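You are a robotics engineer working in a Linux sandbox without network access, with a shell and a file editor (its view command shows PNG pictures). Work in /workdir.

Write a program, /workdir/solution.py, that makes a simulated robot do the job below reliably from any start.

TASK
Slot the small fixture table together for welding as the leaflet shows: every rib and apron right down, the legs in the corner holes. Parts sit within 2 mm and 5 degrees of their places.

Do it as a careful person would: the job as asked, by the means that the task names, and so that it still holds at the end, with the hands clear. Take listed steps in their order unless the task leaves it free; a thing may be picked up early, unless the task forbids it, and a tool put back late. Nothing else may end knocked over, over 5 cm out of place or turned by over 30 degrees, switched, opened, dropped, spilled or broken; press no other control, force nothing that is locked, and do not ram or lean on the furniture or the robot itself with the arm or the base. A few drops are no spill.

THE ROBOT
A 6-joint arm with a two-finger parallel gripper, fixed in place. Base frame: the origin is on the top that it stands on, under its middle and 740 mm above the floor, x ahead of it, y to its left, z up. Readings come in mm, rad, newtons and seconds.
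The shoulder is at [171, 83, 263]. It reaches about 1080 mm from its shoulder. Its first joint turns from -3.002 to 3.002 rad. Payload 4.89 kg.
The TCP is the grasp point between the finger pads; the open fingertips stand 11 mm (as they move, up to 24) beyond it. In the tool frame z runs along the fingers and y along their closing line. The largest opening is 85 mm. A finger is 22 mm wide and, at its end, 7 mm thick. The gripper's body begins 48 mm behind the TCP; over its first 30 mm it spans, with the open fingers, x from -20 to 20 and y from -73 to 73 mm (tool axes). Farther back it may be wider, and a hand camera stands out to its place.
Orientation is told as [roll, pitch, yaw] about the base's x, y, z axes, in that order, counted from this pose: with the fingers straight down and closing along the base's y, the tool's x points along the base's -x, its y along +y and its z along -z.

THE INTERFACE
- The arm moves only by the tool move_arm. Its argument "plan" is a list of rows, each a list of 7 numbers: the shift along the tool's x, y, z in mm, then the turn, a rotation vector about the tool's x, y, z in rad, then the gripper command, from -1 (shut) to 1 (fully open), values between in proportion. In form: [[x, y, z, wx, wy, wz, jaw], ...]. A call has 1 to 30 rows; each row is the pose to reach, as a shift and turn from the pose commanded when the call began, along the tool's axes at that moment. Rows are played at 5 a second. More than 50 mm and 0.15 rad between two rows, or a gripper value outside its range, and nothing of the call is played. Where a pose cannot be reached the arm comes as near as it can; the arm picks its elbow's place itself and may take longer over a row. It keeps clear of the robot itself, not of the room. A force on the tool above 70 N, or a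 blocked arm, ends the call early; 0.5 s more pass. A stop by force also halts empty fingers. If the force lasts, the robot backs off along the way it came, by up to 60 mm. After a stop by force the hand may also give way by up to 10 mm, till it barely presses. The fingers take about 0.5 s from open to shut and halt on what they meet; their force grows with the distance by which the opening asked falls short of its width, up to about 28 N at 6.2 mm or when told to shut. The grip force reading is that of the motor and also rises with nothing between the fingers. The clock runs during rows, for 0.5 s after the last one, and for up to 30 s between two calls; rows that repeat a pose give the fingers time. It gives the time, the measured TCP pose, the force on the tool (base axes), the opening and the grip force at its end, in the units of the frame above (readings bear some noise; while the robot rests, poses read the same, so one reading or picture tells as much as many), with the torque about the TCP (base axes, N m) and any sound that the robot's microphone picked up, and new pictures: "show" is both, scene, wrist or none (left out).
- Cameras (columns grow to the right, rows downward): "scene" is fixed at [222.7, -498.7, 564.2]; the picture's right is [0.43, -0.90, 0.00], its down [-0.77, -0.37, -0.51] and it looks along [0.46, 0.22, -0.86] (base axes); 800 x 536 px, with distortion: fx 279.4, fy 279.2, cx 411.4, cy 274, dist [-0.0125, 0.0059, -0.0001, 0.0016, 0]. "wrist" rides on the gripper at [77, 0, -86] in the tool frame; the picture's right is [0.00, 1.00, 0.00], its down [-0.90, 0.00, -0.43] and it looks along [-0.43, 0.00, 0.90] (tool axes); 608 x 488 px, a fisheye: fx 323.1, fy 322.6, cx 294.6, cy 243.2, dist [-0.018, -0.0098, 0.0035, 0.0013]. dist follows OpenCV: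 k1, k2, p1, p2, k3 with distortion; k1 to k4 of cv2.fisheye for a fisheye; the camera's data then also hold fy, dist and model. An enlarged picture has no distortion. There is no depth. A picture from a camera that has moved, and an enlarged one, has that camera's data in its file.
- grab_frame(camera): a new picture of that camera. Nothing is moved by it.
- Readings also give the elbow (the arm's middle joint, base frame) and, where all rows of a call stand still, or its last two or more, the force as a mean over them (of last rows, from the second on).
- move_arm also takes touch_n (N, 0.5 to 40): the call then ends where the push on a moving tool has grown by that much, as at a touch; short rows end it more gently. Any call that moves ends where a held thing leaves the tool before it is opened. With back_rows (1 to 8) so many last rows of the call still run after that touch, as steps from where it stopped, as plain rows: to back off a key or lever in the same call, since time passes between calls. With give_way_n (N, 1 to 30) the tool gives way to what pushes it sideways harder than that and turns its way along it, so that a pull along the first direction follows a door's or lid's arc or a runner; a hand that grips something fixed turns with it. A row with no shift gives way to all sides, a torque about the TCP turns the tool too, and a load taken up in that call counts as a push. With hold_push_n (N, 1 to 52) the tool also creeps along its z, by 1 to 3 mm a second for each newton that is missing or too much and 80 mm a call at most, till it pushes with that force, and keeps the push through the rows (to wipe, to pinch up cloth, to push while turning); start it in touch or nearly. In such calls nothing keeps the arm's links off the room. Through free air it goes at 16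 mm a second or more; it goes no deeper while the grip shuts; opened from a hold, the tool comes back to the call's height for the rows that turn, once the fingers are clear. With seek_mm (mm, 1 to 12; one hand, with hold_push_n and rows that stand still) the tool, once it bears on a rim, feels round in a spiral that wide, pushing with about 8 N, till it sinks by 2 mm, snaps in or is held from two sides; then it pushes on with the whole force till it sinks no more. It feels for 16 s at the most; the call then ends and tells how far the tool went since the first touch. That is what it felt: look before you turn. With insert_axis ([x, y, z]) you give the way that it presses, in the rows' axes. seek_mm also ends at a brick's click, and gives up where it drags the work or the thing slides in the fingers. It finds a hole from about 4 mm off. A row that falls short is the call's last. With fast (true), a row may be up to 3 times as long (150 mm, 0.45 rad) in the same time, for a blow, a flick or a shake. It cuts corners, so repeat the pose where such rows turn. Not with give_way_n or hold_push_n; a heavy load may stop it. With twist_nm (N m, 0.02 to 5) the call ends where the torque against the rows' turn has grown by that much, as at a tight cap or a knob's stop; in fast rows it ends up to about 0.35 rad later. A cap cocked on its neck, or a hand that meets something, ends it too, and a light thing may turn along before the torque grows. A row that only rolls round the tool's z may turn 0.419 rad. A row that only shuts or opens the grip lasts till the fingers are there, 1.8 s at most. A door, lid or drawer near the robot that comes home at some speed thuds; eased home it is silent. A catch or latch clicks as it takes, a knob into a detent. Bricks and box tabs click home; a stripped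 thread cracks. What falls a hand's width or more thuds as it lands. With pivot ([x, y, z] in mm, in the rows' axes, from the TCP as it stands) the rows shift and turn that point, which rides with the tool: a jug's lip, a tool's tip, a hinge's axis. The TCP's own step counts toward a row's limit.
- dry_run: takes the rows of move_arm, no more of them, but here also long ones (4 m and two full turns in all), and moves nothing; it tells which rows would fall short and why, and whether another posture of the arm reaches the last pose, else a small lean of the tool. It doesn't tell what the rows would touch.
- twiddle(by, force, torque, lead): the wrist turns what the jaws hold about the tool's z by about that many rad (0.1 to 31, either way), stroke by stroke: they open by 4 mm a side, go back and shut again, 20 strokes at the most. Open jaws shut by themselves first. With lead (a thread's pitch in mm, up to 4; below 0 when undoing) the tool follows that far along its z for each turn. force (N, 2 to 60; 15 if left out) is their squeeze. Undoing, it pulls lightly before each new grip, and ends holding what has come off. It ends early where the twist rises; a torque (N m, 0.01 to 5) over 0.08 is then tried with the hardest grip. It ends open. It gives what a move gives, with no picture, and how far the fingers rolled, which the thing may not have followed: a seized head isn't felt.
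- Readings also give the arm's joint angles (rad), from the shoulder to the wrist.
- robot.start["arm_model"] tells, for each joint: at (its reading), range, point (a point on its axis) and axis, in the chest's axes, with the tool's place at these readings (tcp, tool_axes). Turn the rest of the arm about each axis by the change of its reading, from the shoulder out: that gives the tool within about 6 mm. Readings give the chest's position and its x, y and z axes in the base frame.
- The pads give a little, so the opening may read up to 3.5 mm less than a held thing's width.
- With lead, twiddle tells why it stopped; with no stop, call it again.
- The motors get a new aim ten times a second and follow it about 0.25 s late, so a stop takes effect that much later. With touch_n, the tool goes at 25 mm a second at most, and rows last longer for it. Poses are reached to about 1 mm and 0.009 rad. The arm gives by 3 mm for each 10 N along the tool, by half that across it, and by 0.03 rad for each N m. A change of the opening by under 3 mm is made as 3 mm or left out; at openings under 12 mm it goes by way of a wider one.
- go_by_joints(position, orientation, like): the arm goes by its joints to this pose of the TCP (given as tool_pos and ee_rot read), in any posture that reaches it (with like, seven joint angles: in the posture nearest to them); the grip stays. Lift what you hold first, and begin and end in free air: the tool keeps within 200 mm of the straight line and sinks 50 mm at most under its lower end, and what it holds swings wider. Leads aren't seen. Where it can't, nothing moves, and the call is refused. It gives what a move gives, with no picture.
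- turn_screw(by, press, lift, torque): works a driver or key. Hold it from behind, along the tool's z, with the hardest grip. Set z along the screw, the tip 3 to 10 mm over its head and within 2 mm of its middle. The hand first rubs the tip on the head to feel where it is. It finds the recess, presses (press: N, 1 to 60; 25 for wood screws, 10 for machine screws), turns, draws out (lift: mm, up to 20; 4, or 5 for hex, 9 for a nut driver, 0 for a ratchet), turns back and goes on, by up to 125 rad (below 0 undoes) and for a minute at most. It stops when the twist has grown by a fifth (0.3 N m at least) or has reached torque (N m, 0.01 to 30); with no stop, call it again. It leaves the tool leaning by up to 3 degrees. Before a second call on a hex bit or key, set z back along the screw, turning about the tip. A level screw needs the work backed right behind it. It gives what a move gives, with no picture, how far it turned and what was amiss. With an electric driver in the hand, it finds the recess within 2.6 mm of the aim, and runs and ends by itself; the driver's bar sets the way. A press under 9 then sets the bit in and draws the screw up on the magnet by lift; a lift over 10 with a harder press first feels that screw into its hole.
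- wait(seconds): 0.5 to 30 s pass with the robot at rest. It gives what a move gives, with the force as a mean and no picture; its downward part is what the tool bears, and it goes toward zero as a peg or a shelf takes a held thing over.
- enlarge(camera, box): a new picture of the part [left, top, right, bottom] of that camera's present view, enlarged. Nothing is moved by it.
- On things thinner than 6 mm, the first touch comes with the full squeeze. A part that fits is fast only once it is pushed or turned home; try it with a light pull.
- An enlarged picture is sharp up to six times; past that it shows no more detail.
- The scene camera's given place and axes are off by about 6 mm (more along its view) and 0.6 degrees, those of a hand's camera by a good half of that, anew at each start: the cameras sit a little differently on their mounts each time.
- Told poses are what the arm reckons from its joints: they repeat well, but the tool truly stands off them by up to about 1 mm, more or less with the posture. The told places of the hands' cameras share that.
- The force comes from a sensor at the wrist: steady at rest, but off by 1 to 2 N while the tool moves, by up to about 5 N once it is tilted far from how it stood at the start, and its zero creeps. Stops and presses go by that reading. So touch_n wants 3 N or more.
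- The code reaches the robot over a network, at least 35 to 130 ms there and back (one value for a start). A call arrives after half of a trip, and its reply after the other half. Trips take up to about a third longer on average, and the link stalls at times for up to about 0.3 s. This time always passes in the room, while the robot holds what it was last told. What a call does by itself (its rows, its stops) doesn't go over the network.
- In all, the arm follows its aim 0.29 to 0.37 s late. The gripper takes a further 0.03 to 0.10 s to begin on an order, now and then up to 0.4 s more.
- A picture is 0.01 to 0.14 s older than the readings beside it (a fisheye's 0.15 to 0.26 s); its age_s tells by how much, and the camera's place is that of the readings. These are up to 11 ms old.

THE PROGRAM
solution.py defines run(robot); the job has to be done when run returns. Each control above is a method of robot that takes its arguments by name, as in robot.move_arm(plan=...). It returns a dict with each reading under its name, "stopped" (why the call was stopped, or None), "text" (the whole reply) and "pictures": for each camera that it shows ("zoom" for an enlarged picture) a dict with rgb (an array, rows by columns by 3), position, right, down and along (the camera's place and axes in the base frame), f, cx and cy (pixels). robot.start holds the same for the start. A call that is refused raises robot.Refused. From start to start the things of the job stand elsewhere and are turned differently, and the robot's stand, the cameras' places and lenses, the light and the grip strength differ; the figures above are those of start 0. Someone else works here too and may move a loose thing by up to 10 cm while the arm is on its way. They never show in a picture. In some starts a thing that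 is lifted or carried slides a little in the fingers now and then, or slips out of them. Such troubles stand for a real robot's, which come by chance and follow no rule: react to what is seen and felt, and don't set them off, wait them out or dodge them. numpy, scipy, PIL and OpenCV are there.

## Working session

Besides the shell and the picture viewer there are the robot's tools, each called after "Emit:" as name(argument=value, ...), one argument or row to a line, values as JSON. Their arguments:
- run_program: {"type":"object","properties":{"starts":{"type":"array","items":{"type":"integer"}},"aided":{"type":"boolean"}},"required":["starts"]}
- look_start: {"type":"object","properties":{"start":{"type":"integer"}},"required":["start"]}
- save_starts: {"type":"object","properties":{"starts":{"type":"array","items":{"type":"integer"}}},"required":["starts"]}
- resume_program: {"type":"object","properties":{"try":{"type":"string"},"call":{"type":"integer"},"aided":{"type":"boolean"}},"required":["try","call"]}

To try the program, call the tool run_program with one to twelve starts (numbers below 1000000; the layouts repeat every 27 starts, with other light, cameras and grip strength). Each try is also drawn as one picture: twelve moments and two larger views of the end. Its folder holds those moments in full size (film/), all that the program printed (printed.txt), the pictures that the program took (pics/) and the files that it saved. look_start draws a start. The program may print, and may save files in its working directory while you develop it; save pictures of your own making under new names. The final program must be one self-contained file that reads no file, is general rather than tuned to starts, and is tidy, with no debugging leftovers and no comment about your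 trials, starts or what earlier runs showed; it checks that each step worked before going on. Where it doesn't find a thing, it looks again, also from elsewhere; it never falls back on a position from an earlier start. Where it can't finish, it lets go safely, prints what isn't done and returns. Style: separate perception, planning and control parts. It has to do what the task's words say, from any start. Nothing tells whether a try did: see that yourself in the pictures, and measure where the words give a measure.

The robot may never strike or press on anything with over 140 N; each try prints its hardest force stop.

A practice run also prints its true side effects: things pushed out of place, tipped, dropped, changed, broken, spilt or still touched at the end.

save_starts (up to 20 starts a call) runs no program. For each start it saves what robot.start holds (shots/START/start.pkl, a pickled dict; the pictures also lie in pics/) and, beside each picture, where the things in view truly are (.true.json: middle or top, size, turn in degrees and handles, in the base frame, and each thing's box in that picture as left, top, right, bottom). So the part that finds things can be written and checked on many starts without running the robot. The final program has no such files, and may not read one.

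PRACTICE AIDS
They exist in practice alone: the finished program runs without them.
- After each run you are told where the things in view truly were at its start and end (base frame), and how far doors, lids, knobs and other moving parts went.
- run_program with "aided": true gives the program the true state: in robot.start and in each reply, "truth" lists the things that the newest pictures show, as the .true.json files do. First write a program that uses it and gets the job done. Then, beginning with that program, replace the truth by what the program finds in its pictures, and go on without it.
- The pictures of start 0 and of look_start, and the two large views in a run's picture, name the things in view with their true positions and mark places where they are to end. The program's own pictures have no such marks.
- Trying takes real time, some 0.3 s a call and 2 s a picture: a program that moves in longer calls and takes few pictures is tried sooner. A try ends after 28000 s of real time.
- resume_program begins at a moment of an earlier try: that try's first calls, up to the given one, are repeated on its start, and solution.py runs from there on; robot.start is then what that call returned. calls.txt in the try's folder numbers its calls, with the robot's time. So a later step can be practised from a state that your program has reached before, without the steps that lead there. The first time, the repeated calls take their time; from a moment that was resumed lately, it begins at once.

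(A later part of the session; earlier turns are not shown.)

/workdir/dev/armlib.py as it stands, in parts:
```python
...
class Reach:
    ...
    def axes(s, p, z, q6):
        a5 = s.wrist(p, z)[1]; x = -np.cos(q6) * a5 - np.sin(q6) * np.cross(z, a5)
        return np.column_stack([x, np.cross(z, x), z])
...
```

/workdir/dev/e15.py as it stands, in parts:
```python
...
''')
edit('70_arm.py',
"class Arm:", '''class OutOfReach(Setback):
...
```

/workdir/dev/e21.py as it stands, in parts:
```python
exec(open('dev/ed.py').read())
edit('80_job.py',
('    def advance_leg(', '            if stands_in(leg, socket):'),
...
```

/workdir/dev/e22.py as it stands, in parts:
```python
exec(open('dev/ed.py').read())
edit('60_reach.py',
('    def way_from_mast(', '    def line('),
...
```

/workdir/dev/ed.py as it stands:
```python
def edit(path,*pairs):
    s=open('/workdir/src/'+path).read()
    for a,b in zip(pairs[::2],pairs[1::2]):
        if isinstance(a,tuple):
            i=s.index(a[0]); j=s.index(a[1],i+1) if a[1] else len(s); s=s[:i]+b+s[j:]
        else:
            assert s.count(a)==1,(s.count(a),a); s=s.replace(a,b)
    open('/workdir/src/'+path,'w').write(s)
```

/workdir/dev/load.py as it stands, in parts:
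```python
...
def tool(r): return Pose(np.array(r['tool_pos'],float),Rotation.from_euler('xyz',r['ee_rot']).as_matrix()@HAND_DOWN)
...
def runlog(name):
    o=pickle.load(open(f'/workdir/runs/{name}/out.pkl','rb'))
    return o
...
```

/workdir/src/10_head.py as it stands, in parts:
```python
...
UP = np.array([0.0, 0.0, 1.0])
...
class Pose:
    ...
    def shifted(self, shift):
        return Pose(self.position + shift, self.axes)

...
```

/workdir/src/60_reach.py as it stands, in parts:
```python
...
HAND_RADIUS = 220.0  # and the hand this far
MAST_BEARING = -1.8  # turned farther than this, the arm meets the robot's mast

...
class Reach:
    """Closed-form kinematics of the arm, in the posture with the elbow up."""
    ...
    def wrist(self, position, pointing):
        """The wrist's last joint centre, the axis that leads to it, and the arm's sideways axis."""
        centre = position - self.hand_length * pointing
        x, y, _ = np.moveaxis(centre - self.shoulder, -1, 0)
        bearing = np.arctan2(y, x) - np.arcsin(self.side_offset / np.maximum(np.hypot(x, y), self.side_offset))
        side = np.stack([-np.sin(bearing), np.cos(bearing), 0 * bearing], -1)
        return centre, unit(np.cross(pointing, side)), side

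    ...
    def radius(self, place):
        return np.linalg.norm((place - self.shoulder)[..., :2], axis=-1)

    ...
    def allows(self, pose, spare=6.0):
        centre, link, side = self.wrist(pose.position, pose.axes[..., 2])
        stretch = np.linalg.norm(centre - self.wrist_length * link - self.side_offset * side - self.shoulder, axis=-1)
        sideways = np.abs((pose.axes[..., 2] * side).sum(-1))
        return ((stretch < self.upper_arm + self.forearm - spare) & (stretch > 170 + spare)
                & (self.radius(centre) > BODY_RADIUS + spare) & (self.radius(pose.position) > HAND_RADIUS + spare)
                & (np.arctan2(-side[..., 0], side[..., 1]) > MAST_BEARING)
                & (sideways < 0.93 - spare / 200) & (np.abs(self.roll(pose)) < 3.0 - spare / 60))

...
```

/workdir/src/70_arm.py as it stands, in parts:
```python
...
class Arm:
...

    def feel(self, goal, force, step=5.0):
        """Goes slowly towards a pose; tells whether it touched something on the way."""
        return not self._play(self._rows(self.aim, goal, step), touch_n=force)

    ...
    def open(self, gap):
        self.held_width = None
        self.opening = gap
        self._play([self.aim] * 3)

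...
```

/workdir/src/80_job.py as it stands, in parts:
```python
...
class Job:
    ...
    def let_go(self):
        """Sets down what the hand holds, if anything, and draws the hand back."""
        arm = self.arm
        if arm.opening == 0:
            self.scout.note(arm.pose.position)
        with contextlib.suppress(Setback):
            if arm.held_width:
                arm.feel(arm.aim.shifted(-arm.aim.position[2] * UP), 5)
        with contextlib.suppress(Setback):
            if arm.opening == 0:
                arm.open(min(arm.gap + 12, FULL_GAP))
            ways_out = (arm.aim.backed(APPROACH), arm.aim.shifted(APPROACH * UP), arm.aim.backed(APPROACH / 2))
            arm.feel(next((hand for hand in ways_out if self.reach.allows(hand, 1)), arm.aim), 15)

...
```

```bash
cd /workdir; cat > dev/e23.py <<'EOF'
exec(open('dev/ed.py').read())
edit('60_reach.py',
"MAST_BEARING = -1.8  #", "PEDESTAL_RADIUS, PEDESTAL_HEIGHT = 320.0, 175.0  # the forearm's end keeps outside or above this\nMAST_BEARING = -1.8  #",
"""        stretch = np.linalg.norm(centre - self.wrist_length * link - self.side_offset * side - self.shoulder, axis=-1)
        sideways""",
"""        first = centre - self.wrist_length * link - self.side_offset * side
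        stretch = np.linalg.norm(first - self.shoulder, axis=-1)
        sideways""",
"""                & (np.arctan2(-side[..., 0]""",
"""                & ((self.radius(first) > PEDESTAL_RADIUS + spare) | (first[..., 2] > PEDESTAL_HEIGHT + spare))
                & (np.arctan2(-side[..., 0]""")
edit('70_arm.py', "def feel(self, goal, force, step=5.0):", "def feel(self, goal, force, step=3.5):")
edit('80_job.py', "arm.feel(arm.aim.shifted(-arm.aim.position[2] * UP), 5)", "arm.feel(arm.aim.shifted(-arm.aim.position[2] * UP), 5, step=2.5)")
EOF
python dev/e23.py; cat src/10_head.py; cat src/75_scout.py
```

```text
"""Slots the small fixture table together: long ribs, long aprons, cross ribs, end aprons, legs.

Lengths are in mm, angles in rad, forces in N; places are in the robot's base frame.
"""
import collections
import contextlib
import functools
import itertools
from dataclasses import dataclass, replace

import cv2
import numpy as np
from scipy import ndimage
from scipy.optimize import least_squares
from scipy.spatial.transform import Rotation

# ======================================================================================
# The kit and the hand
# ======================================================================================

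# Top plate, in its own frame: u along it, v across it.
PLATE_SIZE = (243.5, 173.4)
PLATE_TOP = 6.0
HOLE_RADIUS = 8.5
HOLES = [(u, v) for u in (-75, -25, 25, 75) for v in (-50, 0, 50)]
CORNER_HOLES = [(u, v) for u in (-75, 75) for v in (-50, 50)]
SLOT_SIZE = (20.55, 4.55)
SLOTS_ALONG = [(s * a, t * a) for a in (25, 75) for s in (-1, 1) for t in (-1, 1)]
SLOTS_ACROSS = [(u, 0) for u in (-50, 0, 50)] + [(u, v) for u in (-100, 100) for v in (-50, 50)]
CLAMP_SIZE = (44.0, 24.0, 20.0)
CLAMP_PLACES = ((-137, 0), (137, 0))

# Ribs and aprons, in their own frame: x along them, z up, the origin in the top edge's middle.
THICKNESS = 4.0
BODY_HEIGHT = 40.0
TAB_HEIGHT = 5.5
NOTCH_DEPTH = 20.0
NOTCH_MOUTH = 7.55
TOP_FACE = 3.65  # what the rounded edges leave of the thickness
RACK_PITCH = 36.0
RACKED_TOP = 49.5
RACK_BASE = 3.0
COMB_SIZE = (10.0, 22.0)
COMB_INSET = 50.0  # from a racked part's end


@dataclass(frozen=True)
class Kind:
    name: str
    length: float
    lengthwise: bool  # runs along the plate and has its notches at the top
    notches: tuple
    tabs: tuple
    holes: tuple
    places: tuple  # (u, v) of its middle on the plate


LONG_RIB = Kind("long rib", 220, True, (-100, -50, 0, 50, 100), (-25, 25), (), ((0, -25), (0, 25)))
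LONG_APRON = Kind("long apron", 220, True, (-100, -50, 0, 50, 100), (-75, 75), (-75, -25, 25, 75),
                  ((0, -75), (0, 75)))
CROSS_RIB = Kind("cross rib", 170, False, (-75, -25, 25, 75), (0,), (), ((0, 0), (-50, 0), (50, 0)))
END_APRON = Kind("end apron", 170, False, (-75, -25, 25, 75), (-50, 50), (-50, 0, 50), ((-100, 0), (100, 0)))
LEAFLET_ORDER = (LONG_RIB, LONG_APRON, CROSS_RIB, END_APRON)
RACKS = ((LONG_RIB, LONG_APRON), (CROSS_RIB, END_APRON))

# Legs, in their own frame: the origin in the middle of the black cap's top, z up through it.
LEG_COUNT = 4
LEG_LENGTH = 81.5
LEG_RADIUS = 12.5
CAP_HEIGHT = 6.0
SPIGOT_HEIGHT = 5.5
SPIGOT_RADIUS = 8.0

# The leaflet leans back on its stand.
LEAFLET_SIZE = (420.0, 297.0)
LEAFLET_LEAN = 0.468

# The hand, in the tool frame.
FULL_GAP = 85.0
PAD_WIDTH = 22.0
CAMERA_PLACE = np.array([77.0, 0.0, -86.0])
CAMERA_SIGHT = np.array([-0.43, 0.0, 0.903])
CAMERA_BALLS = np.array([[82.0, 0, -102, 28], [55, 0, -115, 28], [-46, 0, -88, 24]])
ARM_RADIUS = 42.0

UP = np.array([0.0, 0.0, 1.0])
HAND_DOWN = np.diag([-1.0, 1.0, -1.0])


def unit(v):
    v = np.asarray(v, float)
    return v / np.linalg.norm(v, axis=-1, keepdims=True)


def turn(rotvec):
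    return Rotation.from_rotvec(rotvec).as_matrix()


def rotvec(matrix):
    return Rotation.from_matrix(matrix).as_rotvec()


def heading(angle):
    return np.array([np.cos(angle), np.sin(angle), 0.0])


def wrap(angle, period=2 * np.pi):
    return (angle + period / 2) % period - period / 2


def tilt_of(direction):
    """The angle between a direction and the vertical."""
    return np.arccos(np.clip(direction[..., 2], -1, 1))


def hand_axes(yaw, lean=0.0):
    """Tool axes of a hand that points down; a positive lean raises the camera's side."""
    return turn(UP * yaw) @ turn([0.0, lean, 0.0]) @ HAND_DOWN


def axes_of(x, z):
    return np.stack([x, np.cross(z, x), z], -1)


def axes_about(z):
    """Axes with this z; their x is level."""
    return axes_of(unit(np.cross(UP, z) + [1e-9, 0, 0]), z)


def fingertip(gap):
    """How far the fingertips stand beyond the TCP at this opening."""
    return np.sqrt(57.15 ** 2 - (gap / 2 - 4.9) ** 2) - 32.5


def hand_balls(gap):
    """The gripper as balls: rows of x, y, z and radius in the tool frame."""
    face, tip = gap / 2, fingertip(gap)
    knuckle = np.array([56 + gap / 14, -64 - 23 * (gap / FULL_GAP) ** 1.5])
    heel, joint = np.array([face + 25.7, tip - 51.4]), np.array([face + 7.8, tip - 44.8])
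    finger = [(x, face + y, tip, 0) for x in (-11, 11) for y in (0, 7)]
    finger += [(x, face + 3.6, tip - z, 3.6) for x in (-7.5, 0, 7.5) for z in (3.6, 10, 17, 24, 31)]
    for start, end, width, radius, count in (((face + 7, tip - 24), joint, 7, 6.5, 3), (joint, heel, 7, 7, 3),
                                             (heel, knuckle, 7, 7, 6), (joint, (13, -77), 12.5, 7, 6)):
        finger += [(x, y, z, radius) for y, z in np.linspace(start, end, count) for x in (-width, 0, width)]
    palm = [(x, y, -61, 13) for x in (-8, 8) for y in (-26, -9, 9, 26)]
    body = [(0, 0, z, 42) for z in (-108, -135, -165, -200)]
    return np.concatenate([finger, np.multiply(finger, [1, -1, 1, 1]), palm, body])


@functools.lru_cache
def body_balls(gap):
    """The gripper with its camera."""
    return np.concatenate([hand_balls(gap), CAMERA_BALLS])


@dataclass(eq=False)
class Pose:
    """A place and axes; both may carry leading dimensions for many poses at once."""
    position: np.ndarray
    axes: np.ndarray

    def __matmul__(self, other):
        return Pose(self.position + (self.axes @ other.position[..., None])[..., 0], self.axes @ other.axes)

    def __getitem__(self, index):
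        return Pose(self.position[index], self.axes[index])

    def __iter__(self):
        return map(Pose, self.position, self.axes)

    def inverse(self):
        return Pose(-self.position @ self.axes, self.axes.T)

    def carry(self, points):
        """Points of this frame in the outer frame."""
        return self.position[..., None, :] + self.swing(points)

    def swing(self, directions):
        return np.asarray(directions, float) @ np.swapaxes(self.axes, -1, -2)

    def shifted(self, shift):
        return Pose(self.position + shift, self.axes)

    def backed(self, distance):
        """Drawn back along its own z."""
        position = self.position - np.asarray(distance, float)[..., None] * self.axes[..., 2]
        return Pose(position, np.broadcast_to(self.axes, position.shape + (3,)))

    def nudged(self, change):
        """Shifted along and turned about its own axes by rows of (x, y, z, wx, wy, wz)."""
        change = np.asarray(change, float)
        return self @ Pose(change[..., :3], turn(change[..., 3:]))


def combinations(*ranges):
    return np.stack(np.meshgrid(*ranges, indexing="ij"), -1).reshape(-1, len(ranges)).astype(float)


def span(half, step):
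    """Values from -half to half."""
    return np.arange(-round(half / step), round(half / step) + 1) * step


# ======================================================================================
# Control: looking about
# ======================================================================================

WIDE_BOX = (125, 60, 465, 400)
SIDE_BOX = (140, 90, 450, 370)
CLOSE_BOX = (185, 130, 405, 350)
AHEAD_BOX = (175, 0, 415, 320)
HELD_BOX = (145, 90, 445, 390)
LOOKOUT_HEIGHT = 370.0
# Places to survey the bench from, as (u, v) of the plate.
SURVEY = ((-400, -70), (-250, -150), (-80, -50), (110, -130), (300, -40))
WIDER_SURVEY = ((480, -130), (200, 80), (-20, -200), (-230, 80), (-420, -190), (-520, 40))


class Scout:
    """Moves the hand camera about and keeps the record of the bench up to date."""

    def __init__(self, arm):
        self.arm, self.reach = arm, arm.reach
        self.bench = None
        self.leads = []  # where things have lately been lost sight of, the latest first

    def note(self, place):
        """Keeps a place in mind for the next search."""
        self.leads = [place, *(lead for lead in self.leads if np.linalg.norm(lead - place) > 60)][:4]

    def look_from(self, hand, box=None):
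        """A picture from this hand pose, or from as near to it as the arm gets."""
        with contextlib.suppress(OutOfReach):
            self.arm.travel(hand, self.bench.solids(), FULL_GAP)
        return self.arm.look(box)

    def look_at(self, target, distance, yaws, leans, box=None):
        """A picture from the first of these hand poses that can be taken up, or None."""
        hands = viewpoints(self.reach, self.bench.solids(), target, distance, yaws, leans)
        return self.look_from(hands[0], box) if len(hands.position) else None

    def look_round(self, target, distance, count, box):
        hands = spread_viewpoints(self.reach, self.bench.solids(), target, distance, count, self.arm.aim)
        return [self.look_from(hand, box) for hand in hands]

    def overview(self, target):
        """A list of one wide picture from high above, or of none."""
        yaws = self.reach.bearing(target) - np.array([2.6, 1.6, 0])
        for distance in (380, 340, 300):
            if view := self.look_at(target, distance, yaws, (0.44, 0.55, 0.3)):
                return [view]
        return []

    def survey(self, places):
        return [view for place in places for view in self.overview(self.bench.plate.at(*place))]

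    def rise(self):
        """Lifts the hand over everything on the bench; an arm that stands hard by the mast first edges away."""
        arm = self.arm
        for _ in range(6):
            way = [arm.aim, *self.reach.way_from_mast(arm.aim)]
            try:
                arm.move(*way, raised(self.reach, way[-1], LOOKOUT_HEIGHT))
                break
            except OutOfReach:
                arm.move(self.reach.swung(arm.aim, 0.04))
        arm.open(FULL_GAP)

    def find_plate(self):
        """Finds the plate with the scene camera, or else from lookouts on an arc round the robot."""
        self.rise()
        axis = self.reach.shoulder * [1, 1, 0]
        plate = find_plate(self.arm.look_at_scene(), axis, 900)
        bearings = iter(np.arange(MAST_BEARING + 0.5, 1.5, 0.4))
        while not plate:
            if (bearing := next(bearings, None)) is None:
                raise Setback("the top plate is nowhere to be seen")
            self.arm.move(Pose(axis + 590 * heading(bearing) + LOOKOUT_HEIGHT * UP, hand_axes(bearing + 0.9, 0.3)))
            plate = find_plate(self.arm.look(), self.arm.pose.position, 400)
        return self.facing_robot(plate)

    def facing_robot(self, plate):
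        """The plate, counted so that its v points to the robot's side."""
        away = (self.reach.shoulder - plate.centre) @ heading(plate.yaw + np.pi / 2) < 0
        return Plate(plate.centre, plate.yaw + np.pi * away)

    def face_leaflet(self):
        """A picture of the plate and the leaflet behind it; puts the plate's place right."""
        plate = self.bench.plate
        yaws = plate.yaw - np.pi / 2 + np.array([0, -0.3, 0.3])
        view = self.look_at(plate.at(0, 150), 460, yaws, (0.65, 0.55, 0.45))
        if not (plate := view and find_plate(view, plate.centre, 120)):
            raise Setback("the hand camera does not show the top plate")
        self.bench = Bench(self.facing_robot(plate))
        return view

    def calibrate(self):
        """Fits the camera's mount and the plate's exact place to close pictures from four sides."""
        plate, views = self.bench.plate, []
        for distance in (260, 230):
            for quarter, (u, v) in enumerate(((50, 0), (-40, -30), (30, 30), (-50, -30))):
                yaws = plate.yaw - quarter * np.pi / 2 + np.array([0, -0.3, 0.3, -0.6, 0.6])
                views.append(self.look_at(plate.at(u, v), distance, yaws, (0.21, 0.35), WIDE_BOX))
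            views = [view for view in views if view]
            if len(views) >= 3:
                mount, fitted, share = calibrate(views, plate)
                if share > 0.5:
                    return mount, fitted
        raise Setback("the hand camera could not be calibrated on the plate")

    def get_bearings(self):
        """Finds the plate, the racks and the legs."""
        self.bench = Bench(self.find_plate())
        views = [self.face_leaflet(), *self.survey(SURVEY)]
        leaflet = find_leaflet(views, self.bench.plate)
        self.bench.fixtures += leaflet
        self.bench.ground.add(views, self.bench.things())
        self.arm.mount, plate = self.calibrate()
        for view in views:
            view.set_mount(self.arm.mount)
        self.bench = Bench(plate)
        rows = [[Part(kinds[0], pose) for pose in find_rack(views, plate, kinds)] for kinds in RACKS]
        self.bench.fixtures += leaflet + [solid for row in rows for solid in rack_solids(row)]
        self.bench.ground.add(views, self.bench.things())
        for kinds, row in zip(RACKS, rows):
            self.read_rack(kinds, [part.pose for part in row])
        self.add_legs(views)
        self.note(plate.centre)

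    def side_views(self, pose, target, distance, leans):
        """Pictures of a part from one side and, if asked for, from the other; the handier side comes first."""
        across = np.arctan2(*pose.axes[1::-1, 1])
        for yaw in sorted((across, across + np.pi), key=lambda yaw: abs(wrap(yaw - self.reach.bearing(target) + 0.5))):
            if view := self.look_at(target, distance, yaw + np.array([0, 0.3, -0.3]), leans, SIDE_BOX):
                yield view

    def read_rack(self, kinds, poses):
        """Tells the ribs from the aprons in a rack by the holes that show from the side."""
        rib, apron = kinds
        middle = np.mean([pose.position for pose in poses], 0) - 15 * UP
        parts = []
        for view in self.side_views(poses[0], middle, 300, (-0.15, -0.05)):
            fits = [fit_racked_part([view], rib, pose) for pose in poses]
            found = [Part(apron if hole_support(view, apron, pose) > 0.17 else rib, pose, True)
                     for pose, share in fits if share > 0.35]
            counts = collections.Counter(part.kind for part in found)
            if len(found) > len(parts) and all(counts[kind] <= len(kind.places) for kind in kinds):
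                parts = found
            if len(parts) == len(poses):
                break
        self.bench.parts += parts

    def is_new_leg(self, caps):
        """Whether the cap of a leg that is not yet known could be at these places."""
        free = [solid.distance(caps) > 4 for solid in self.bench.things()]
        return np.all([self.bench.ground.holds(caps), *free], 0)

    def inspect_leg(self, guess):
        """The leg that is at or near this pose, as close pictures show it; or None."""
        def wanted(caps):
            return (leg_solid(guess).distance(caps) < 38) & self.is_new_leg(caps)

        views = self.look_round(guess.backed(30).position, 240, 2, CLOSE_BOX)
        if len(views) < 2:
            return None
        leg = None
        if self.bench.over_plate(guess.position) and tilt_of(guess.axes[:, 2]) < 0.1:
            leg = fit_set_leg(views, Pose(np.array([*guess.position[:2], LEG_LENGTH]), np.eye(3)))
        leg = leg or surest_leg(views, guess, wanted, self.bench.knows)
        if self.bench.over_plate(middle_of(guess)):
            leg = leg or surest_among_ribs(self.without_work(views), [(guess.position, guess.axes[:, 2])])
        else:
            self.bench.ground.add(views, [*self.bench.things(), *([leg_solid(leg)] if leg else [])])
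        return leg if leg and not self.bench.knows(leg) else None

    def without_work(self, views):
        """These pictures with the top edges of the seated parts and the known legs hidden."""
        tops = [[*point, 3.2] for part in self.bench.seated.values()
                for point in part.pose.carry(combinations(span(part.kind.length / 2, 2), [0], [0]))]
        balls = np.concatenate([np.reshape(tops, (-1, 4)), *(leg_balls(leg)[:3] for leg in self.bench.all_legs())])
        for view in views:
            view.hide(balls[:, :3], balls[:, 3])
        return views

    def add_legs(self, views):
        """Has a close look at what these pictures show as legs, till all legs are known."""
        for guess, support in find_legs(views, self.is_new_leg) if len(views) > 1 else ():
            if self.bench.missing_legs() and support > 0.3 and self.is_new_leg(guess.position):
                if leg := self.inspect_leg(guess):
                    self.bench.legs.append(leg)

    def reinspect_leg(self, leg):
        """Replaces a loose leg's record by a fresh one, which it returns; None if the leg is gone."""
        self.bench.legs.remove(leg)
        if fresh := self.inspect_leg(leg):
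            self.bench.legs.append(fresh)
        else:
            self.note(leg.position)
        return fresh

    def glance_at_legs(self):
        """Makes sure that the loose legs are still where they were."""
        legs = list(self.bench.legs)
        if not legs:
            return
        caps, axes = np.array([leg.position for leg in legs]), np.array([leg.axes[:, 2] for leg in legs])
        middle = (caps.min(0) + caps.max(0)) * [0.5, 0.5, 0]
        yaws = self.reach.bearing(middle) - self.reach.roll(self.arm.aim) + sorted(span(3, 0.5), key=abs)
        hands = viewpoints(self.reach, self.bench.solids(), middle, 400, yaws, (0.3, 0.44, 0.15))
        hand = max(hands, key=lambda hand: in_sight(hand, caps).sum(), default=None)
        supports = leg_support([self.look_from(hand)], caps, axes, 1.5) if hand else np.zeros(len(legs))
        for leg, support in zip(legs, supports):
            if support < 0.3:
                self.reinspect_leg(leg)

    def forget_near(self, part):
        """Strikes a loose part from the record, with all stray ones that may shift when it is moved."""
        points = part.pose.carry(part_points(part.kind))
        for other in list(self.bench.parts):
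            if other is part or not other.racked and part_solid(other).distance(points).min() < 25:
                self.bench.parts.remove(other)
                self.note(other.pose.backed(BODY_HEIGHT / 2).position)

    def search_places(self):
        """Places to search: the leads, then round the latest, then all over the bench."""
        leads = [lead * [1, 1, 0] for lead in self.leads]
        near = [leads[0] + 130 * heading(angle) for angle in np.arange(4) * np.pi / 2]
        far = [self.bench.plate.at(u, v, -PLATE_TOP) for u in np.arange(-450, 451, 180) for v in (60, -120)]
        far.sort(key=lambda place: np.linalg.norm(place - leads[0]))
        return [place + 20 * UP for place in (*leads, *filter(self.bench.ground.holds, near + far))]

    def search_legs(self):
        """Looks for the legs that are not accounted for, in ever wider circles."""
        searches = (lambda: self.add_legs(self.look_round(self.search_places()[0], 300, 3, WIDE_BOX)),
                    self.search_work,
                    lambda: self.add_legs(self.survey(SURVEY)),
                    lambda: self.add_legs(self.survey(WIDER_SURVEY)))
        for search in searches:
            if self.bench.missing_legs():
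                search()

    def search_work(self):
        """Looks for a leg that has fallen between the ribs or onto them."""
        bench = self.bench
        views = self.look_round(bench.plate.at(0, 0, 50), 300, 3, WIDE_BOX) if bench.seated else []
        guess = len(views) > 1 and find_leg_among_ribs(self.without_work(views), bench.plate, bench.things())
        if leg := guess and self.inspect_leg(guess):
            bench.legs.append(leg)

    def search_parts(self):
        """Looks for the ribs and aprons that are not accounted for."""
        for place in self.search_places():
            while self.bench.missing_kinds() and (part := self.find_part_near(place)):
                self.bench.take_in(part)

    def find_part_near(self, place):
        """A missing part that lies near this place, or None."""
        def best_fit(views, *others):
            kinds = self.bench.missing_kinds() if len(views) > 1 else ()
            fits = [(kind, *find_stray_part(views, kind, known)) for kind in kinds]
            return max((*fits, *others), key=lambda fit: fit[2], default=(None, None, 0))

        known = [self.bench.fixtures[0], *map(part_solid, self.bench.all_parts())]
        views = self.look_round(place, 300, 3, WIDE_BOX)
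        kind, pose, share = best_fit(views)
        if share > 0.45 and np.linalg.norm((middle := pose.backed(BODY_HEIGHT / 2).position) - place) > 45:
            views = self.look_round(middle, 300, 3, WIDE_BOX) or views
            kind, pose, share = best_fit(views, (kind, *fit_part(views, kind, pose, STRAY_DOUBT)))
        if share < 0.68:
            return None
        self.bench.ground.add(views, [*self.bench.things(), part_solid(Part(kind, pose))])
        return Part(kind, pose)

    def find_edge(self, part):
        """A free place on the bench's front edge, measured closely, and the way outward; or None."""
        if edge := choose_edge(self.reach, self.bench, part):
            place, outward = edge
            yaws = np.arctan2(outward[1], outward[0]) + np.array([0, 0.4, -0.4])
            view = self.look_at(place, 260, yaws, (0.25, 0.1), SIDE_BOX)
            if edge := view and fit_bench_edge(view, place, outward):
                self.bench.ground.rim = edge
                return edge
        return None

    def gauge(self, part):
        """The pose of a part that was put in its seat, as a picture from the side shows it; or None."""
        for view in self.side_views(part.pose, part.pose.position, 260, (-0.2, -0.1)):
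            shift = plate_as_seen(view, self.bench.plate).centre - self.bench.plate.centre
            pose, share = fit_seated_part(view, part.kind, part.pose.shifted(shift))
            if share > 0.5:
                return pose
        return None
```

```bash
cd /workdir; cat dev/load.py; cat dev/t36.py | head -40; nproc; ls runs | wc -l
```

```text
import pickle,sys,glob,time,os
for f in sorted(glob.glob('/workdir/src/*.py')): exec(compile(open(f).read(),f,'exec'))
np.set_printoptions(precision=4,suppress=True,linewidth=200)
def pic(r): return list(r['pictures'].values())[0]
def tool(r): return Pose(np.array(r['tool_pos'],float),Rotation.from_euler('xyz',r['ee_rot']).as_matrix()@HAND_DOWN)
def mkview(r,mount):
    v=View(pic(r),mount); b=hand_balls(r['reading']['finger_gap']); v.hide(tool(r['reading']).carry(b[:,:3]),b[:,3]+2); return v
def bgr(v): return np.ascontiguousarray(v.rgb[...,::-1].astype(np.uint8))
def sheet(ims,cols,out='dev/a.png'):
    H=max(i.shape[0] for i in ims); W=max(i.shape[1] for i in ims); M=np.zeros((-(-len(ims)//cols)*H,cols*W,3),np.uint8)
    for k,i in enumerate(ims):
        r,c=divmod(k,cols); M[r*H:r*H+i.shape[0],c*W:c*W+i.shape[1]]=i if i.ndim==3 else i[...,None]
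    cv2.imwrite(out,M)
def dots(im,v,pts,col=(0,255,0)):
    for p in v.project(pts):
        if np.abs(p).max()<5000: cv2.circle(im,(int(p[0]*16),int(p[1]*16)),14,col,-1,cv2.LINE_AA,4)
def runlog(name):
    o=pickle.load(open(f'/workdir/runs/{name}/out.pkl','rb'))
    return o
def lview(o,e,mount=True):
    p=dict(pic(e)); p['rgb']=cv2.imdecode(p['rgb'],1)
    v=View(p,o['mount'] if mount else None)
    if mount:
        b=hand_balls(e['reading']['finger_gap']); v.hide(tool(e['reading']).carry(b[:,:3]),b[:,3]+1.5)
    return v
def tagged(o,*tags): return [e for e in o['log'] if e['tag'] in tags and e['call'] in ('enlarge','grab_frame')]
def label(im,t): cv2.putText(im,str(t),(5,20),0,0.6,(0,255,255),2); return im
def calls(o,a,b,txt=False):
    for e in o['log'][a-1:b]:
        r=e['reading']; kw={k:v for k,v in e['kw'].items() if k not in('plan','insert_axis','camera')}
        print(e['n'],'%.0f'%r['time_s'],e['call'][:4],len(e['kw'].get('plan',[])),kw or '',e['tag'].split('/')[-1],np.round(r['tool_pos'],1),np.round(r['ee_rot'],3),'F',np.round(r['wrist_force'],1),'g',r['finger_gap'],(e.get('stopped') or '')[:50],np.round(r['joint angles'],2) if txt else '',e['text'][:txt] if txt else '')
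def at(o,n): return lview(o,o['log'][n-1])
exec(open('dev/load.py').read())
K={k.name:k for k in LEAFLET_ORDER}
def world(name):
    o=runlog(name); st=pickle.load(open(f'shots/{int(name.split("start")[1])%27}/start.pkl','rb')); R=Reach(st)
    B=Bench(Plate(*o['plate'])); E=[e for e in o['log'] if e['tag'].startswith('get_bearings/') and e['call']=='grab_frame' and 'find_plate' not in e['tag']]; V=[lview(o,e) for e in E]
    T={t['name']+str(t['centre']):t for e in E for t in e['truth']}.values()
    for kinds in RACKS:
        P=[Part(K[t['name']],Pose(np.array(t['centre'])+22.5*UP,turn(UP*np.radians(t['yaw']))),True) for t in T if t['name'] in [k.name for k in kinds]]
        B.parts+=P; B.fixtures+=rack_solids(P)
    for t in T:
        if t['name']=='table leg': B.legs.append(Pose(np.array(t['centre'])+40.75*UP,np.eye(3)))
        if 'leaflet' in t['name']:
            foot=Pose(np.array([*t['centre'][:2],0.]),turn(UP*np.radians(t['yaw']))).nudged([0,-96.5,0,0,0,0])
            B.true_leaflet=Solid((foot@Pose(np.zeros(3),turn([-LEAFLET_LEAN,0,0]))).backed(-148.5),(218,8,156.5)); B.fixtures.append(B.true_leaflet)
    B.ground.add(V,B.things()); B.views=V
    return o,R,B
if __name__=='__main__':
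  for nm in sorted(glob.glob('runs/01[34]_*')):
    if nm[-2:] in ('29','31','35','39','40'): continue
    o,reach,bench=world(nm[5:]); t0=time.time(); e=choose_edge(reach,bench); t1=time.time(); L=find_leaflet(bench.views,bench.plate)
    print(nm[5:],bench.plate.centre[:2].round(),e and e[0].round(),'%.1f %.1f'%(t1-t0,time.time()-t1),L and (L[0].pose.position-bench.true_leaflet.pose.position).round())
2
112
```

```bash
cd /workdir; cat > dev/t50.py <<'EOF'
exec(open('dev/load.py').read())
import collections
cnt=collections.Counter(); tot=0
for nm in sorted(glob.glob('runs/02[01]_*'))+sorted(glob.glob('runs/01[89]_*')):
    if not os.path.exists(nm+'/out.pkl'): continue
    o=runlog(nm[5:]); st=pickle.load(open(f'shots/{int(nm.split("start")[1])%27}/start.pkl','rb')); R=Reach(st)
    for e in o['log']:
        if e['call']!='move_arm': continue
        p=tool(e); c,l,s=R.wrist(p.position,p.axes[:,2]); f=c-R.wrist_length*l-R.side_offset*s; tot+=1
        if R.radius(f)<326 and f[2]<181:
            cnt[e['tag'].split('/')[-1]]+=1; print(nm[5:],e['n'],e['tag'],f.round(),round(R.radius(f)),'short' if 'out of reach' in e['text'] else '')
print(tot,cnt)
EOF
python dev/t50.py | tail -40
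```

```text
020_start120 303 advance_part/seat_part/make_way/park/put_aside/take_leg [ 298. -206.  181.] 315 
020_start120 308 advance_part/seat_part/make_way/park/put_aside/put_down_leg/bring_leg [ 260. -204.  177.] 286 
020_start120 309 let_go/let_go [ 260. -204.  177.] 286 
021_start125 683 advance_leg/set_leg/lower [ 186. -168.  179.] 210 
021_start125 684 advance_leg/set_leg/release [ 186. -168.  179.] 210 
17880 Counter({'take_leg': 1, 'bring_leg': 1, 'let_go': 1, 'lower': 1, 'release': 1})
```

```bash
cd /workdir; cat src/*.py > solution.py; cat > dev/lint.py <<'EOF'
import ast,re,collections
s=open('solution.py').read(); t=ast.parse(s)
uses=collections.Counter()
for n in ast.walk(t):
    if isinstance(n,ast.Name) and isinstance(n.ctx,ast.Load): uses[n.id]+=1
    if isinstance(n,ast.Attribute) and isinstance(n.ctx,ast.Load): uses[n.attr]+=1
defs=[]
for n in ast.walk(t):
    if isinstance(n,(ast.FunctionDef,ast.ClassDef)): defs.append(n.name)
    if isinstance(n,ast.Attribute) and isinstance(n.ctx,ast.Store): defs.append(n.attr)
for n in t.body:
    if isinstance(n,ast.Assign):
        defs+=[x.id for tg in n.targets for x in ast.walk(tg) if isinstance(x,ast.Name)]
    if isinstance(n,(ast.Import,ast.ImportFrom)): defs+=[a.asname or a.name for a in n.names]
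print('unused',sorted({d for d in defs if not uses[d] and not d.startswith('__')}))
for f in ast.walk(t):
    if isinstance(f,ast.FunctionDef):
        st={x.id for x in ast.walk(f) if isinstance(x,ast.Name) and isinstance(x.ctx,ast.Store)}|{a.arg for a in f.args.args}
        ld={x.id for x in ast.walk(f) if isinstance(x,ast.Name) and isinstance(x.ctx,ast.Load)}
        u=st-ld-{'_','self'}
        if u: print(f.name,u)
import builtins
top={d for d in defs}|set(dir(builtins))
for f in t.body:
    st={x.id for x in ast.walk(f) if isinstance(x,ast.Name) and isinstance(x.ctx,ast.Store)}|{a.arg for x in ast.walk(f) if isinstance(x,ast.arguments) for a in x.args+x.kwonlyargs+[y for y in (x.vararg,x.kwarg) if y]}|{x.name for x in ast.walk(f) if isinstance(x,ast.ExceptHandler)}
    u={x.id for x in ast.walk(f) if isinstance(x,ast.Name)}-st-top
    if u: print('undefined',getattr(f,'name',''),u)
print('long',[i+1 for i,l in enumerate(s.split('\n')) if len(l)>120], len(s.split('\n')))
EOF
python dev/lint.py; cat src/55_bench.py
```

```text
unused ['run']
long [] 2593
# ======================================================================================
# Perception: what is where on the bench
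# ======================================================================================

SEATED_WITHIN = 2.0


@dataclass(eq=False)
class Solid:
    """A box, or a cylinder about its z, with these half sizes."""
    pose: Pose
    half: tuple
    round: bool = False

    def distance(self, points):
        local = np.abs((points - self.pose.position) @ self.pose.axes)
        if self.round:
            local = np.stack([np.hypot(local[..., 0], local[..., 1]), 0 * local[..., 0], local[..., 2]], -1)
        outside = local - self.half
        return np.linalg.norm(np.maximum(outside, 0), axis=-1) + np.minimum(outside.max(-1), 0)


def block(middle, angle, length, width, height):
    """A box that stands on the bench."""
    return Solid(Pose(np.array([*middle[:2], height / 2]), turn(UP * angle)), (length / 2, width / 2, height / 2))


def leg_solid(leg):
    return Solid(leg.backed(LEG_LENGTH / 2), (LEG_RADIUS, LEG_RADIUS, LEG_LENGTH / 2), True)


def part_solid(part):
    return Solid(part.pose.backed(BODY_HEIGHT / 2), (part.kind.length / 2, THICKNESS / 2, BODY_HEIGHT / 2))


def part_points(kind):
    """Points all along a part's top edge, middle and bottom edge."""
    return combinations(np.linspace(-0.5, 0.5, 23) * kind.length, [0], [-2, -BODY_HEIGHT / 2, -BODY_HEIGHT - 3])


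def rack_solids(parts):
    """The base and the two combs of the rack that these parts stand in."""
    middle = np.mean([part.pose.position for part in parts], 0)
    along, angle = parts[0].pose.axes[:, 0], np.arctan2(*parts[0].pose.axes[1::-1, 0])
    comb, width = parts[0].kind.length / 2 - COMB_INSET, len(parts) * RACK_PITCH - 8
    return [block(middle, angle, 2 * comb + COMB_SIZE[0], width, RACK_BASE),
            *(block(middle + side * comb * along, angle, COMB_SIZE[0], width, COMB_SIZE[1]) for side in (-1, 1))]


def find_leaflet(views, plate):
    """The leaflet behind the plate as a list of one solid, or of none."""
    width, height = LEAFLET_SIZE
    face = Pose(np.zeros(3), turn([-LEAFLET_LEAN, 0, 0]))
    corners = face.carry(np.array([[-0.5, 0, 0], [0.5, 0, 0], [0.5, 0, 1], [-0.5, 0, 1]]) * [width, 0, height])
    sides = np.roll(corners, -1, 0) - corners
    points = np.concatenate([corners + share * sides for share in np.linspace(0.05, 0.95, 10)])
    tangents = np.tile(unit(sides), (10, 1))
    foot = Pose(plate.at(0, 230, -PLATE_TOP), turn(UP * plate.yaw))
    for blur, *ranges in ((5, span(200, 12.5), span(140, 7), span(0.4, 0.05)),
                          (2, span(12, 3), span(9, 3), span(0.04, 0.01))):
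        feet = foot.nudged(combinations(ranges[0], ranges[1], [0], [0], [0], ranges[2]))
        found = [edge_support(view, feet.carry(points), feet.swing(tangents), blur) for view in views]
        support, seen = np.sum(found, (0, 3), float)
        scores = support / np.maximum(seen, len(points))
        foot = feet[np.argmax(scores)]
    return [Solid((foot @ face).backed(-height / 2), (width / 2 + 2, 3, height / 2 + 2))] * int(scores.max() > 0.4)


class Ground:
    """The bench top as a map, with heights for whatever unknown things cover it.

    Small things count as low; large ones, like the leaning leaflet, rise from their rim inward.
    """
    CELL = 2.0
    HALF = np.array([520.0, 760.0])
    LOW, SLOPE, TALL = 12.0, 1.4, 270.0

    def __init__(self, plate):
        self.frame = Pose(plate.centre * [1, 1, 0], turn(UP * (plate.yaw - np.pi / 2)))
        self.points = level_grid(plate.centre, self.HALF, 1 / self.CELL, 0, plate.yaw - np.pi / 2)
        self.red = np.zeros(self.points.shape[:2], bool)
        self.off_bench = self.off_unknown = self.into_large = np.full(self.red.shape, -1e3)
        self.rim = None  # a point on the front edge and the way outward, once measured closely

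    def add(self, views, things):
        """Takes in what these pictures show of the bare bench; `things` are the solids known to be on it."""
        for view in views:
            pixels = view.project(self.points)
            steep = np.linalg.norm(self.points - view.position, axis=-1) < 2.6 * view.position[2]
            self.red |= steep & view.clear(pixels) & (sample(redness(view.rgb), pixels) > 0.1)
        patches = ndimage.label(ndimage.binary_opening(self.red))[0]
        bare = patches == np.argmax(np.bincount(patches[patches > 0], minlength=2))
        cells = np.argwhere(bare)[:, ::-1].astype(np.int32)
        hull = cv2.convexHull(np.concatenate([cells, cells * np.int32([0, 1])]))
        bench = cv2.fillConvexPoly(np.zeros(bare.shape, np.uint8), hull, 1) > 0
        bench[:, bare.shape[1] - int(np.median(np.argmax(bare[bare.any(1), ::-1], 1))):] = False
        unknown = bench & ~bare
        for solid in things:
            unknown[unknown] = solid.distance(self.points[unknown] + 8 * UP) > 7
        unknown = ndimage.binary_opening(unknown, np.ones((7, 7)))
        large = ndimage.binary_propagation(self._signed(unknown) < -40, mask=unknown)
        self.off_bench, self.off_unknown = self._signed(bench), self._signed(unknown)
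        self.into_large = -self._signed(large)

    def _signed(self, mask):
        """The distance to a region of the map, below zero within it."""
        if not mask.any():
            return np.full(mask.shape, 1e3)
        return (ndimage.distance_transform_edt(~mask) - ndimage.distance_transform_edt(mask)) * self.CELL

    def _cells(self, points):
        local = ((points - self.frame.position) @ self.frame.axes)[..., :2]
        cells = np.rint((np.clip(local, -self.HALF, self.HALF) + self.HALF) / self.CELL).astype(int)
        return cells[..., 1], cells[..., 0]

    def holds(self, points):
        """Whether loose things can lie at these points."""
        cells = self._cells(points)
        return (self.off_bench[cells] < 25) & (self.into_large[cells] < 40)

    def distance(self, points):
        cells, z = self._cells(points), points[..., 2]

        def over(off, height):
            return np.where(off > 0, np.hypot(off, np.maximum(z - height, 0)), z - height)

        tall = (z - np.minimum(self.SLOPE * self.into_large[cells], self.TALL)) / np.hypot(1, self.SLOPE)
        off_bench = self.off_bench[cells]
        if self.rim:
            off_bench = np.maximum(off_bench, (points - self.rim[0]) @ self.rim[1])
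        return np.min([over(off_bench, 0), over(self.off_unknown[cells], self.LOW), tall], 0)

    def open_places(self, room):
        """Places with this much bare bench all round, and far from large things."""
        free = (self.off_bench < -room) & (self.off_unknown > room) & (self.into_large < -3 * room)
        return self.points[::8, ::8][free[::8, ::8]]

    def front_edge(self):
        """Places along the edge that faces away from the robot, and the way outward."""
        rows = np.nonzero((self.off_bench < 0).any(1))[0][::12]
        return self.points[rows, (self.off_bench[rows] < 0).sum(1) - 1], self.frame.axes[:, 0]


def fit_bench_edge(view, place, outward):
    """The point of the bench's edge nearest to `place` and the true way outward; or None."""
    along, steps = np.cross(UP, outward), span(110, 4)
    points = place + np.outer(steps, along)
    pixels, _, height = find_edges(view, redness(view.rgb) * 400, points, along, 28)
    found = height > 0.5 * np.percentile(height, 70)
    if np.sum(found & (height > 20)) < 12:
        return None
    offsets = (view.on_level(pixels[found], 0) - place) @ outward
    slope, offset = least_squares(lambda x: np.polyval(x, steps[found]) - offsets, [0, np.median(offsets)],
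                                  loss="cauchy", f_scale=0.4).x
    return place + offset * outward, unit(outward - slope * along)


class Bench:
    """All that is known to be on the bench."""

    def __init__(self, plate):
        self.plate = plate
        self.ground = Ground(plate)
        self.fixtures = [block(plate.centre, plate.yaw, *PLATE_SIZE, PLATE_TOP),
                         *(block(plate.at(*place), plate.yaw, *CLAMP_SIZE) for place in CLAMP_PLACES)]
        self.parts, self.legs = [], []  # the loose ones
        self.seated, self.set_legs = {}, {}  # by their place on the plate

    def seat(self, kind, place):
        """The pose of a part that is right down in its place."""
        return Pose(self.plate.at(*place, BODY_HEIGHT), turn(UP * (self.plate.yaw + np.pi / 2 * (not kind.lengthwise))))

    def socket(self, hole):
        """The pose of a leg that stands in this hole."""
        return Pose(self.plate.at(*hole, LEG_LENGTH - SPIGOT_HEIGHT), np.eye(3))

    def take_in(self, part):
        """Records a part that has been found, as seated if it is so."""
        corners = part_corners(part.kind)
        for place in part.kind.places:
            seat = self.seat(part.kind, place)
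            off = np.abs(seat.inverse().carry(part.pose.carry(corners))) - np.abs(corners)
            if np.abs(off).max() < SEATED_WITHIN:
                self.seated[place] = Part(part.kind, seat)
                return
        self.parts.append(part)

    def over_plate(self, point):
        return self.fixtures[0].distance(point * [1, 1, 0]) < 5

    def strays(self):
        return [part for part in self.parts if not part.racked]

    def clutter(self):
        """The stray parts that lie on the work."""
        return [part for part in self.strays() if any(map(self.over_plate, part.pose.carry(part_points(part.kind))))]

    def all_parts(self):
        return [*self.parts, *self.seated.values()]

    def all_legs(self):
        return [*self.legs, *self.set_legs.values()]

    def knows(self, leg):
        """Whether this leg is one of those on record."""
        return any(leg_solid(known).distance(leg.backed(20).position) < 0 for known in self.all_legs())

    def missing_kinds(self):
        counts = collections.Counter(part.kind for part in self.all_parts())
        return [kind for kind in LEAFLET_ORDER if counts[kind] < len(kind.places)]

    def missing_legs(self):
        return LEG_COUNT - len(self.all_legs())

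    def things(self, but=()):
        """The solids of everything except the ground and these parts or legs."""
        return [*self.fixtures, *(part_solid(part) for part in self.all_parts() if part not in but),
                *(leg_solid(leg) for leg in self.all_legs() if leg not in but)]

    def solids(self, but=()):
        return [*self.things(but), self.ground]
```

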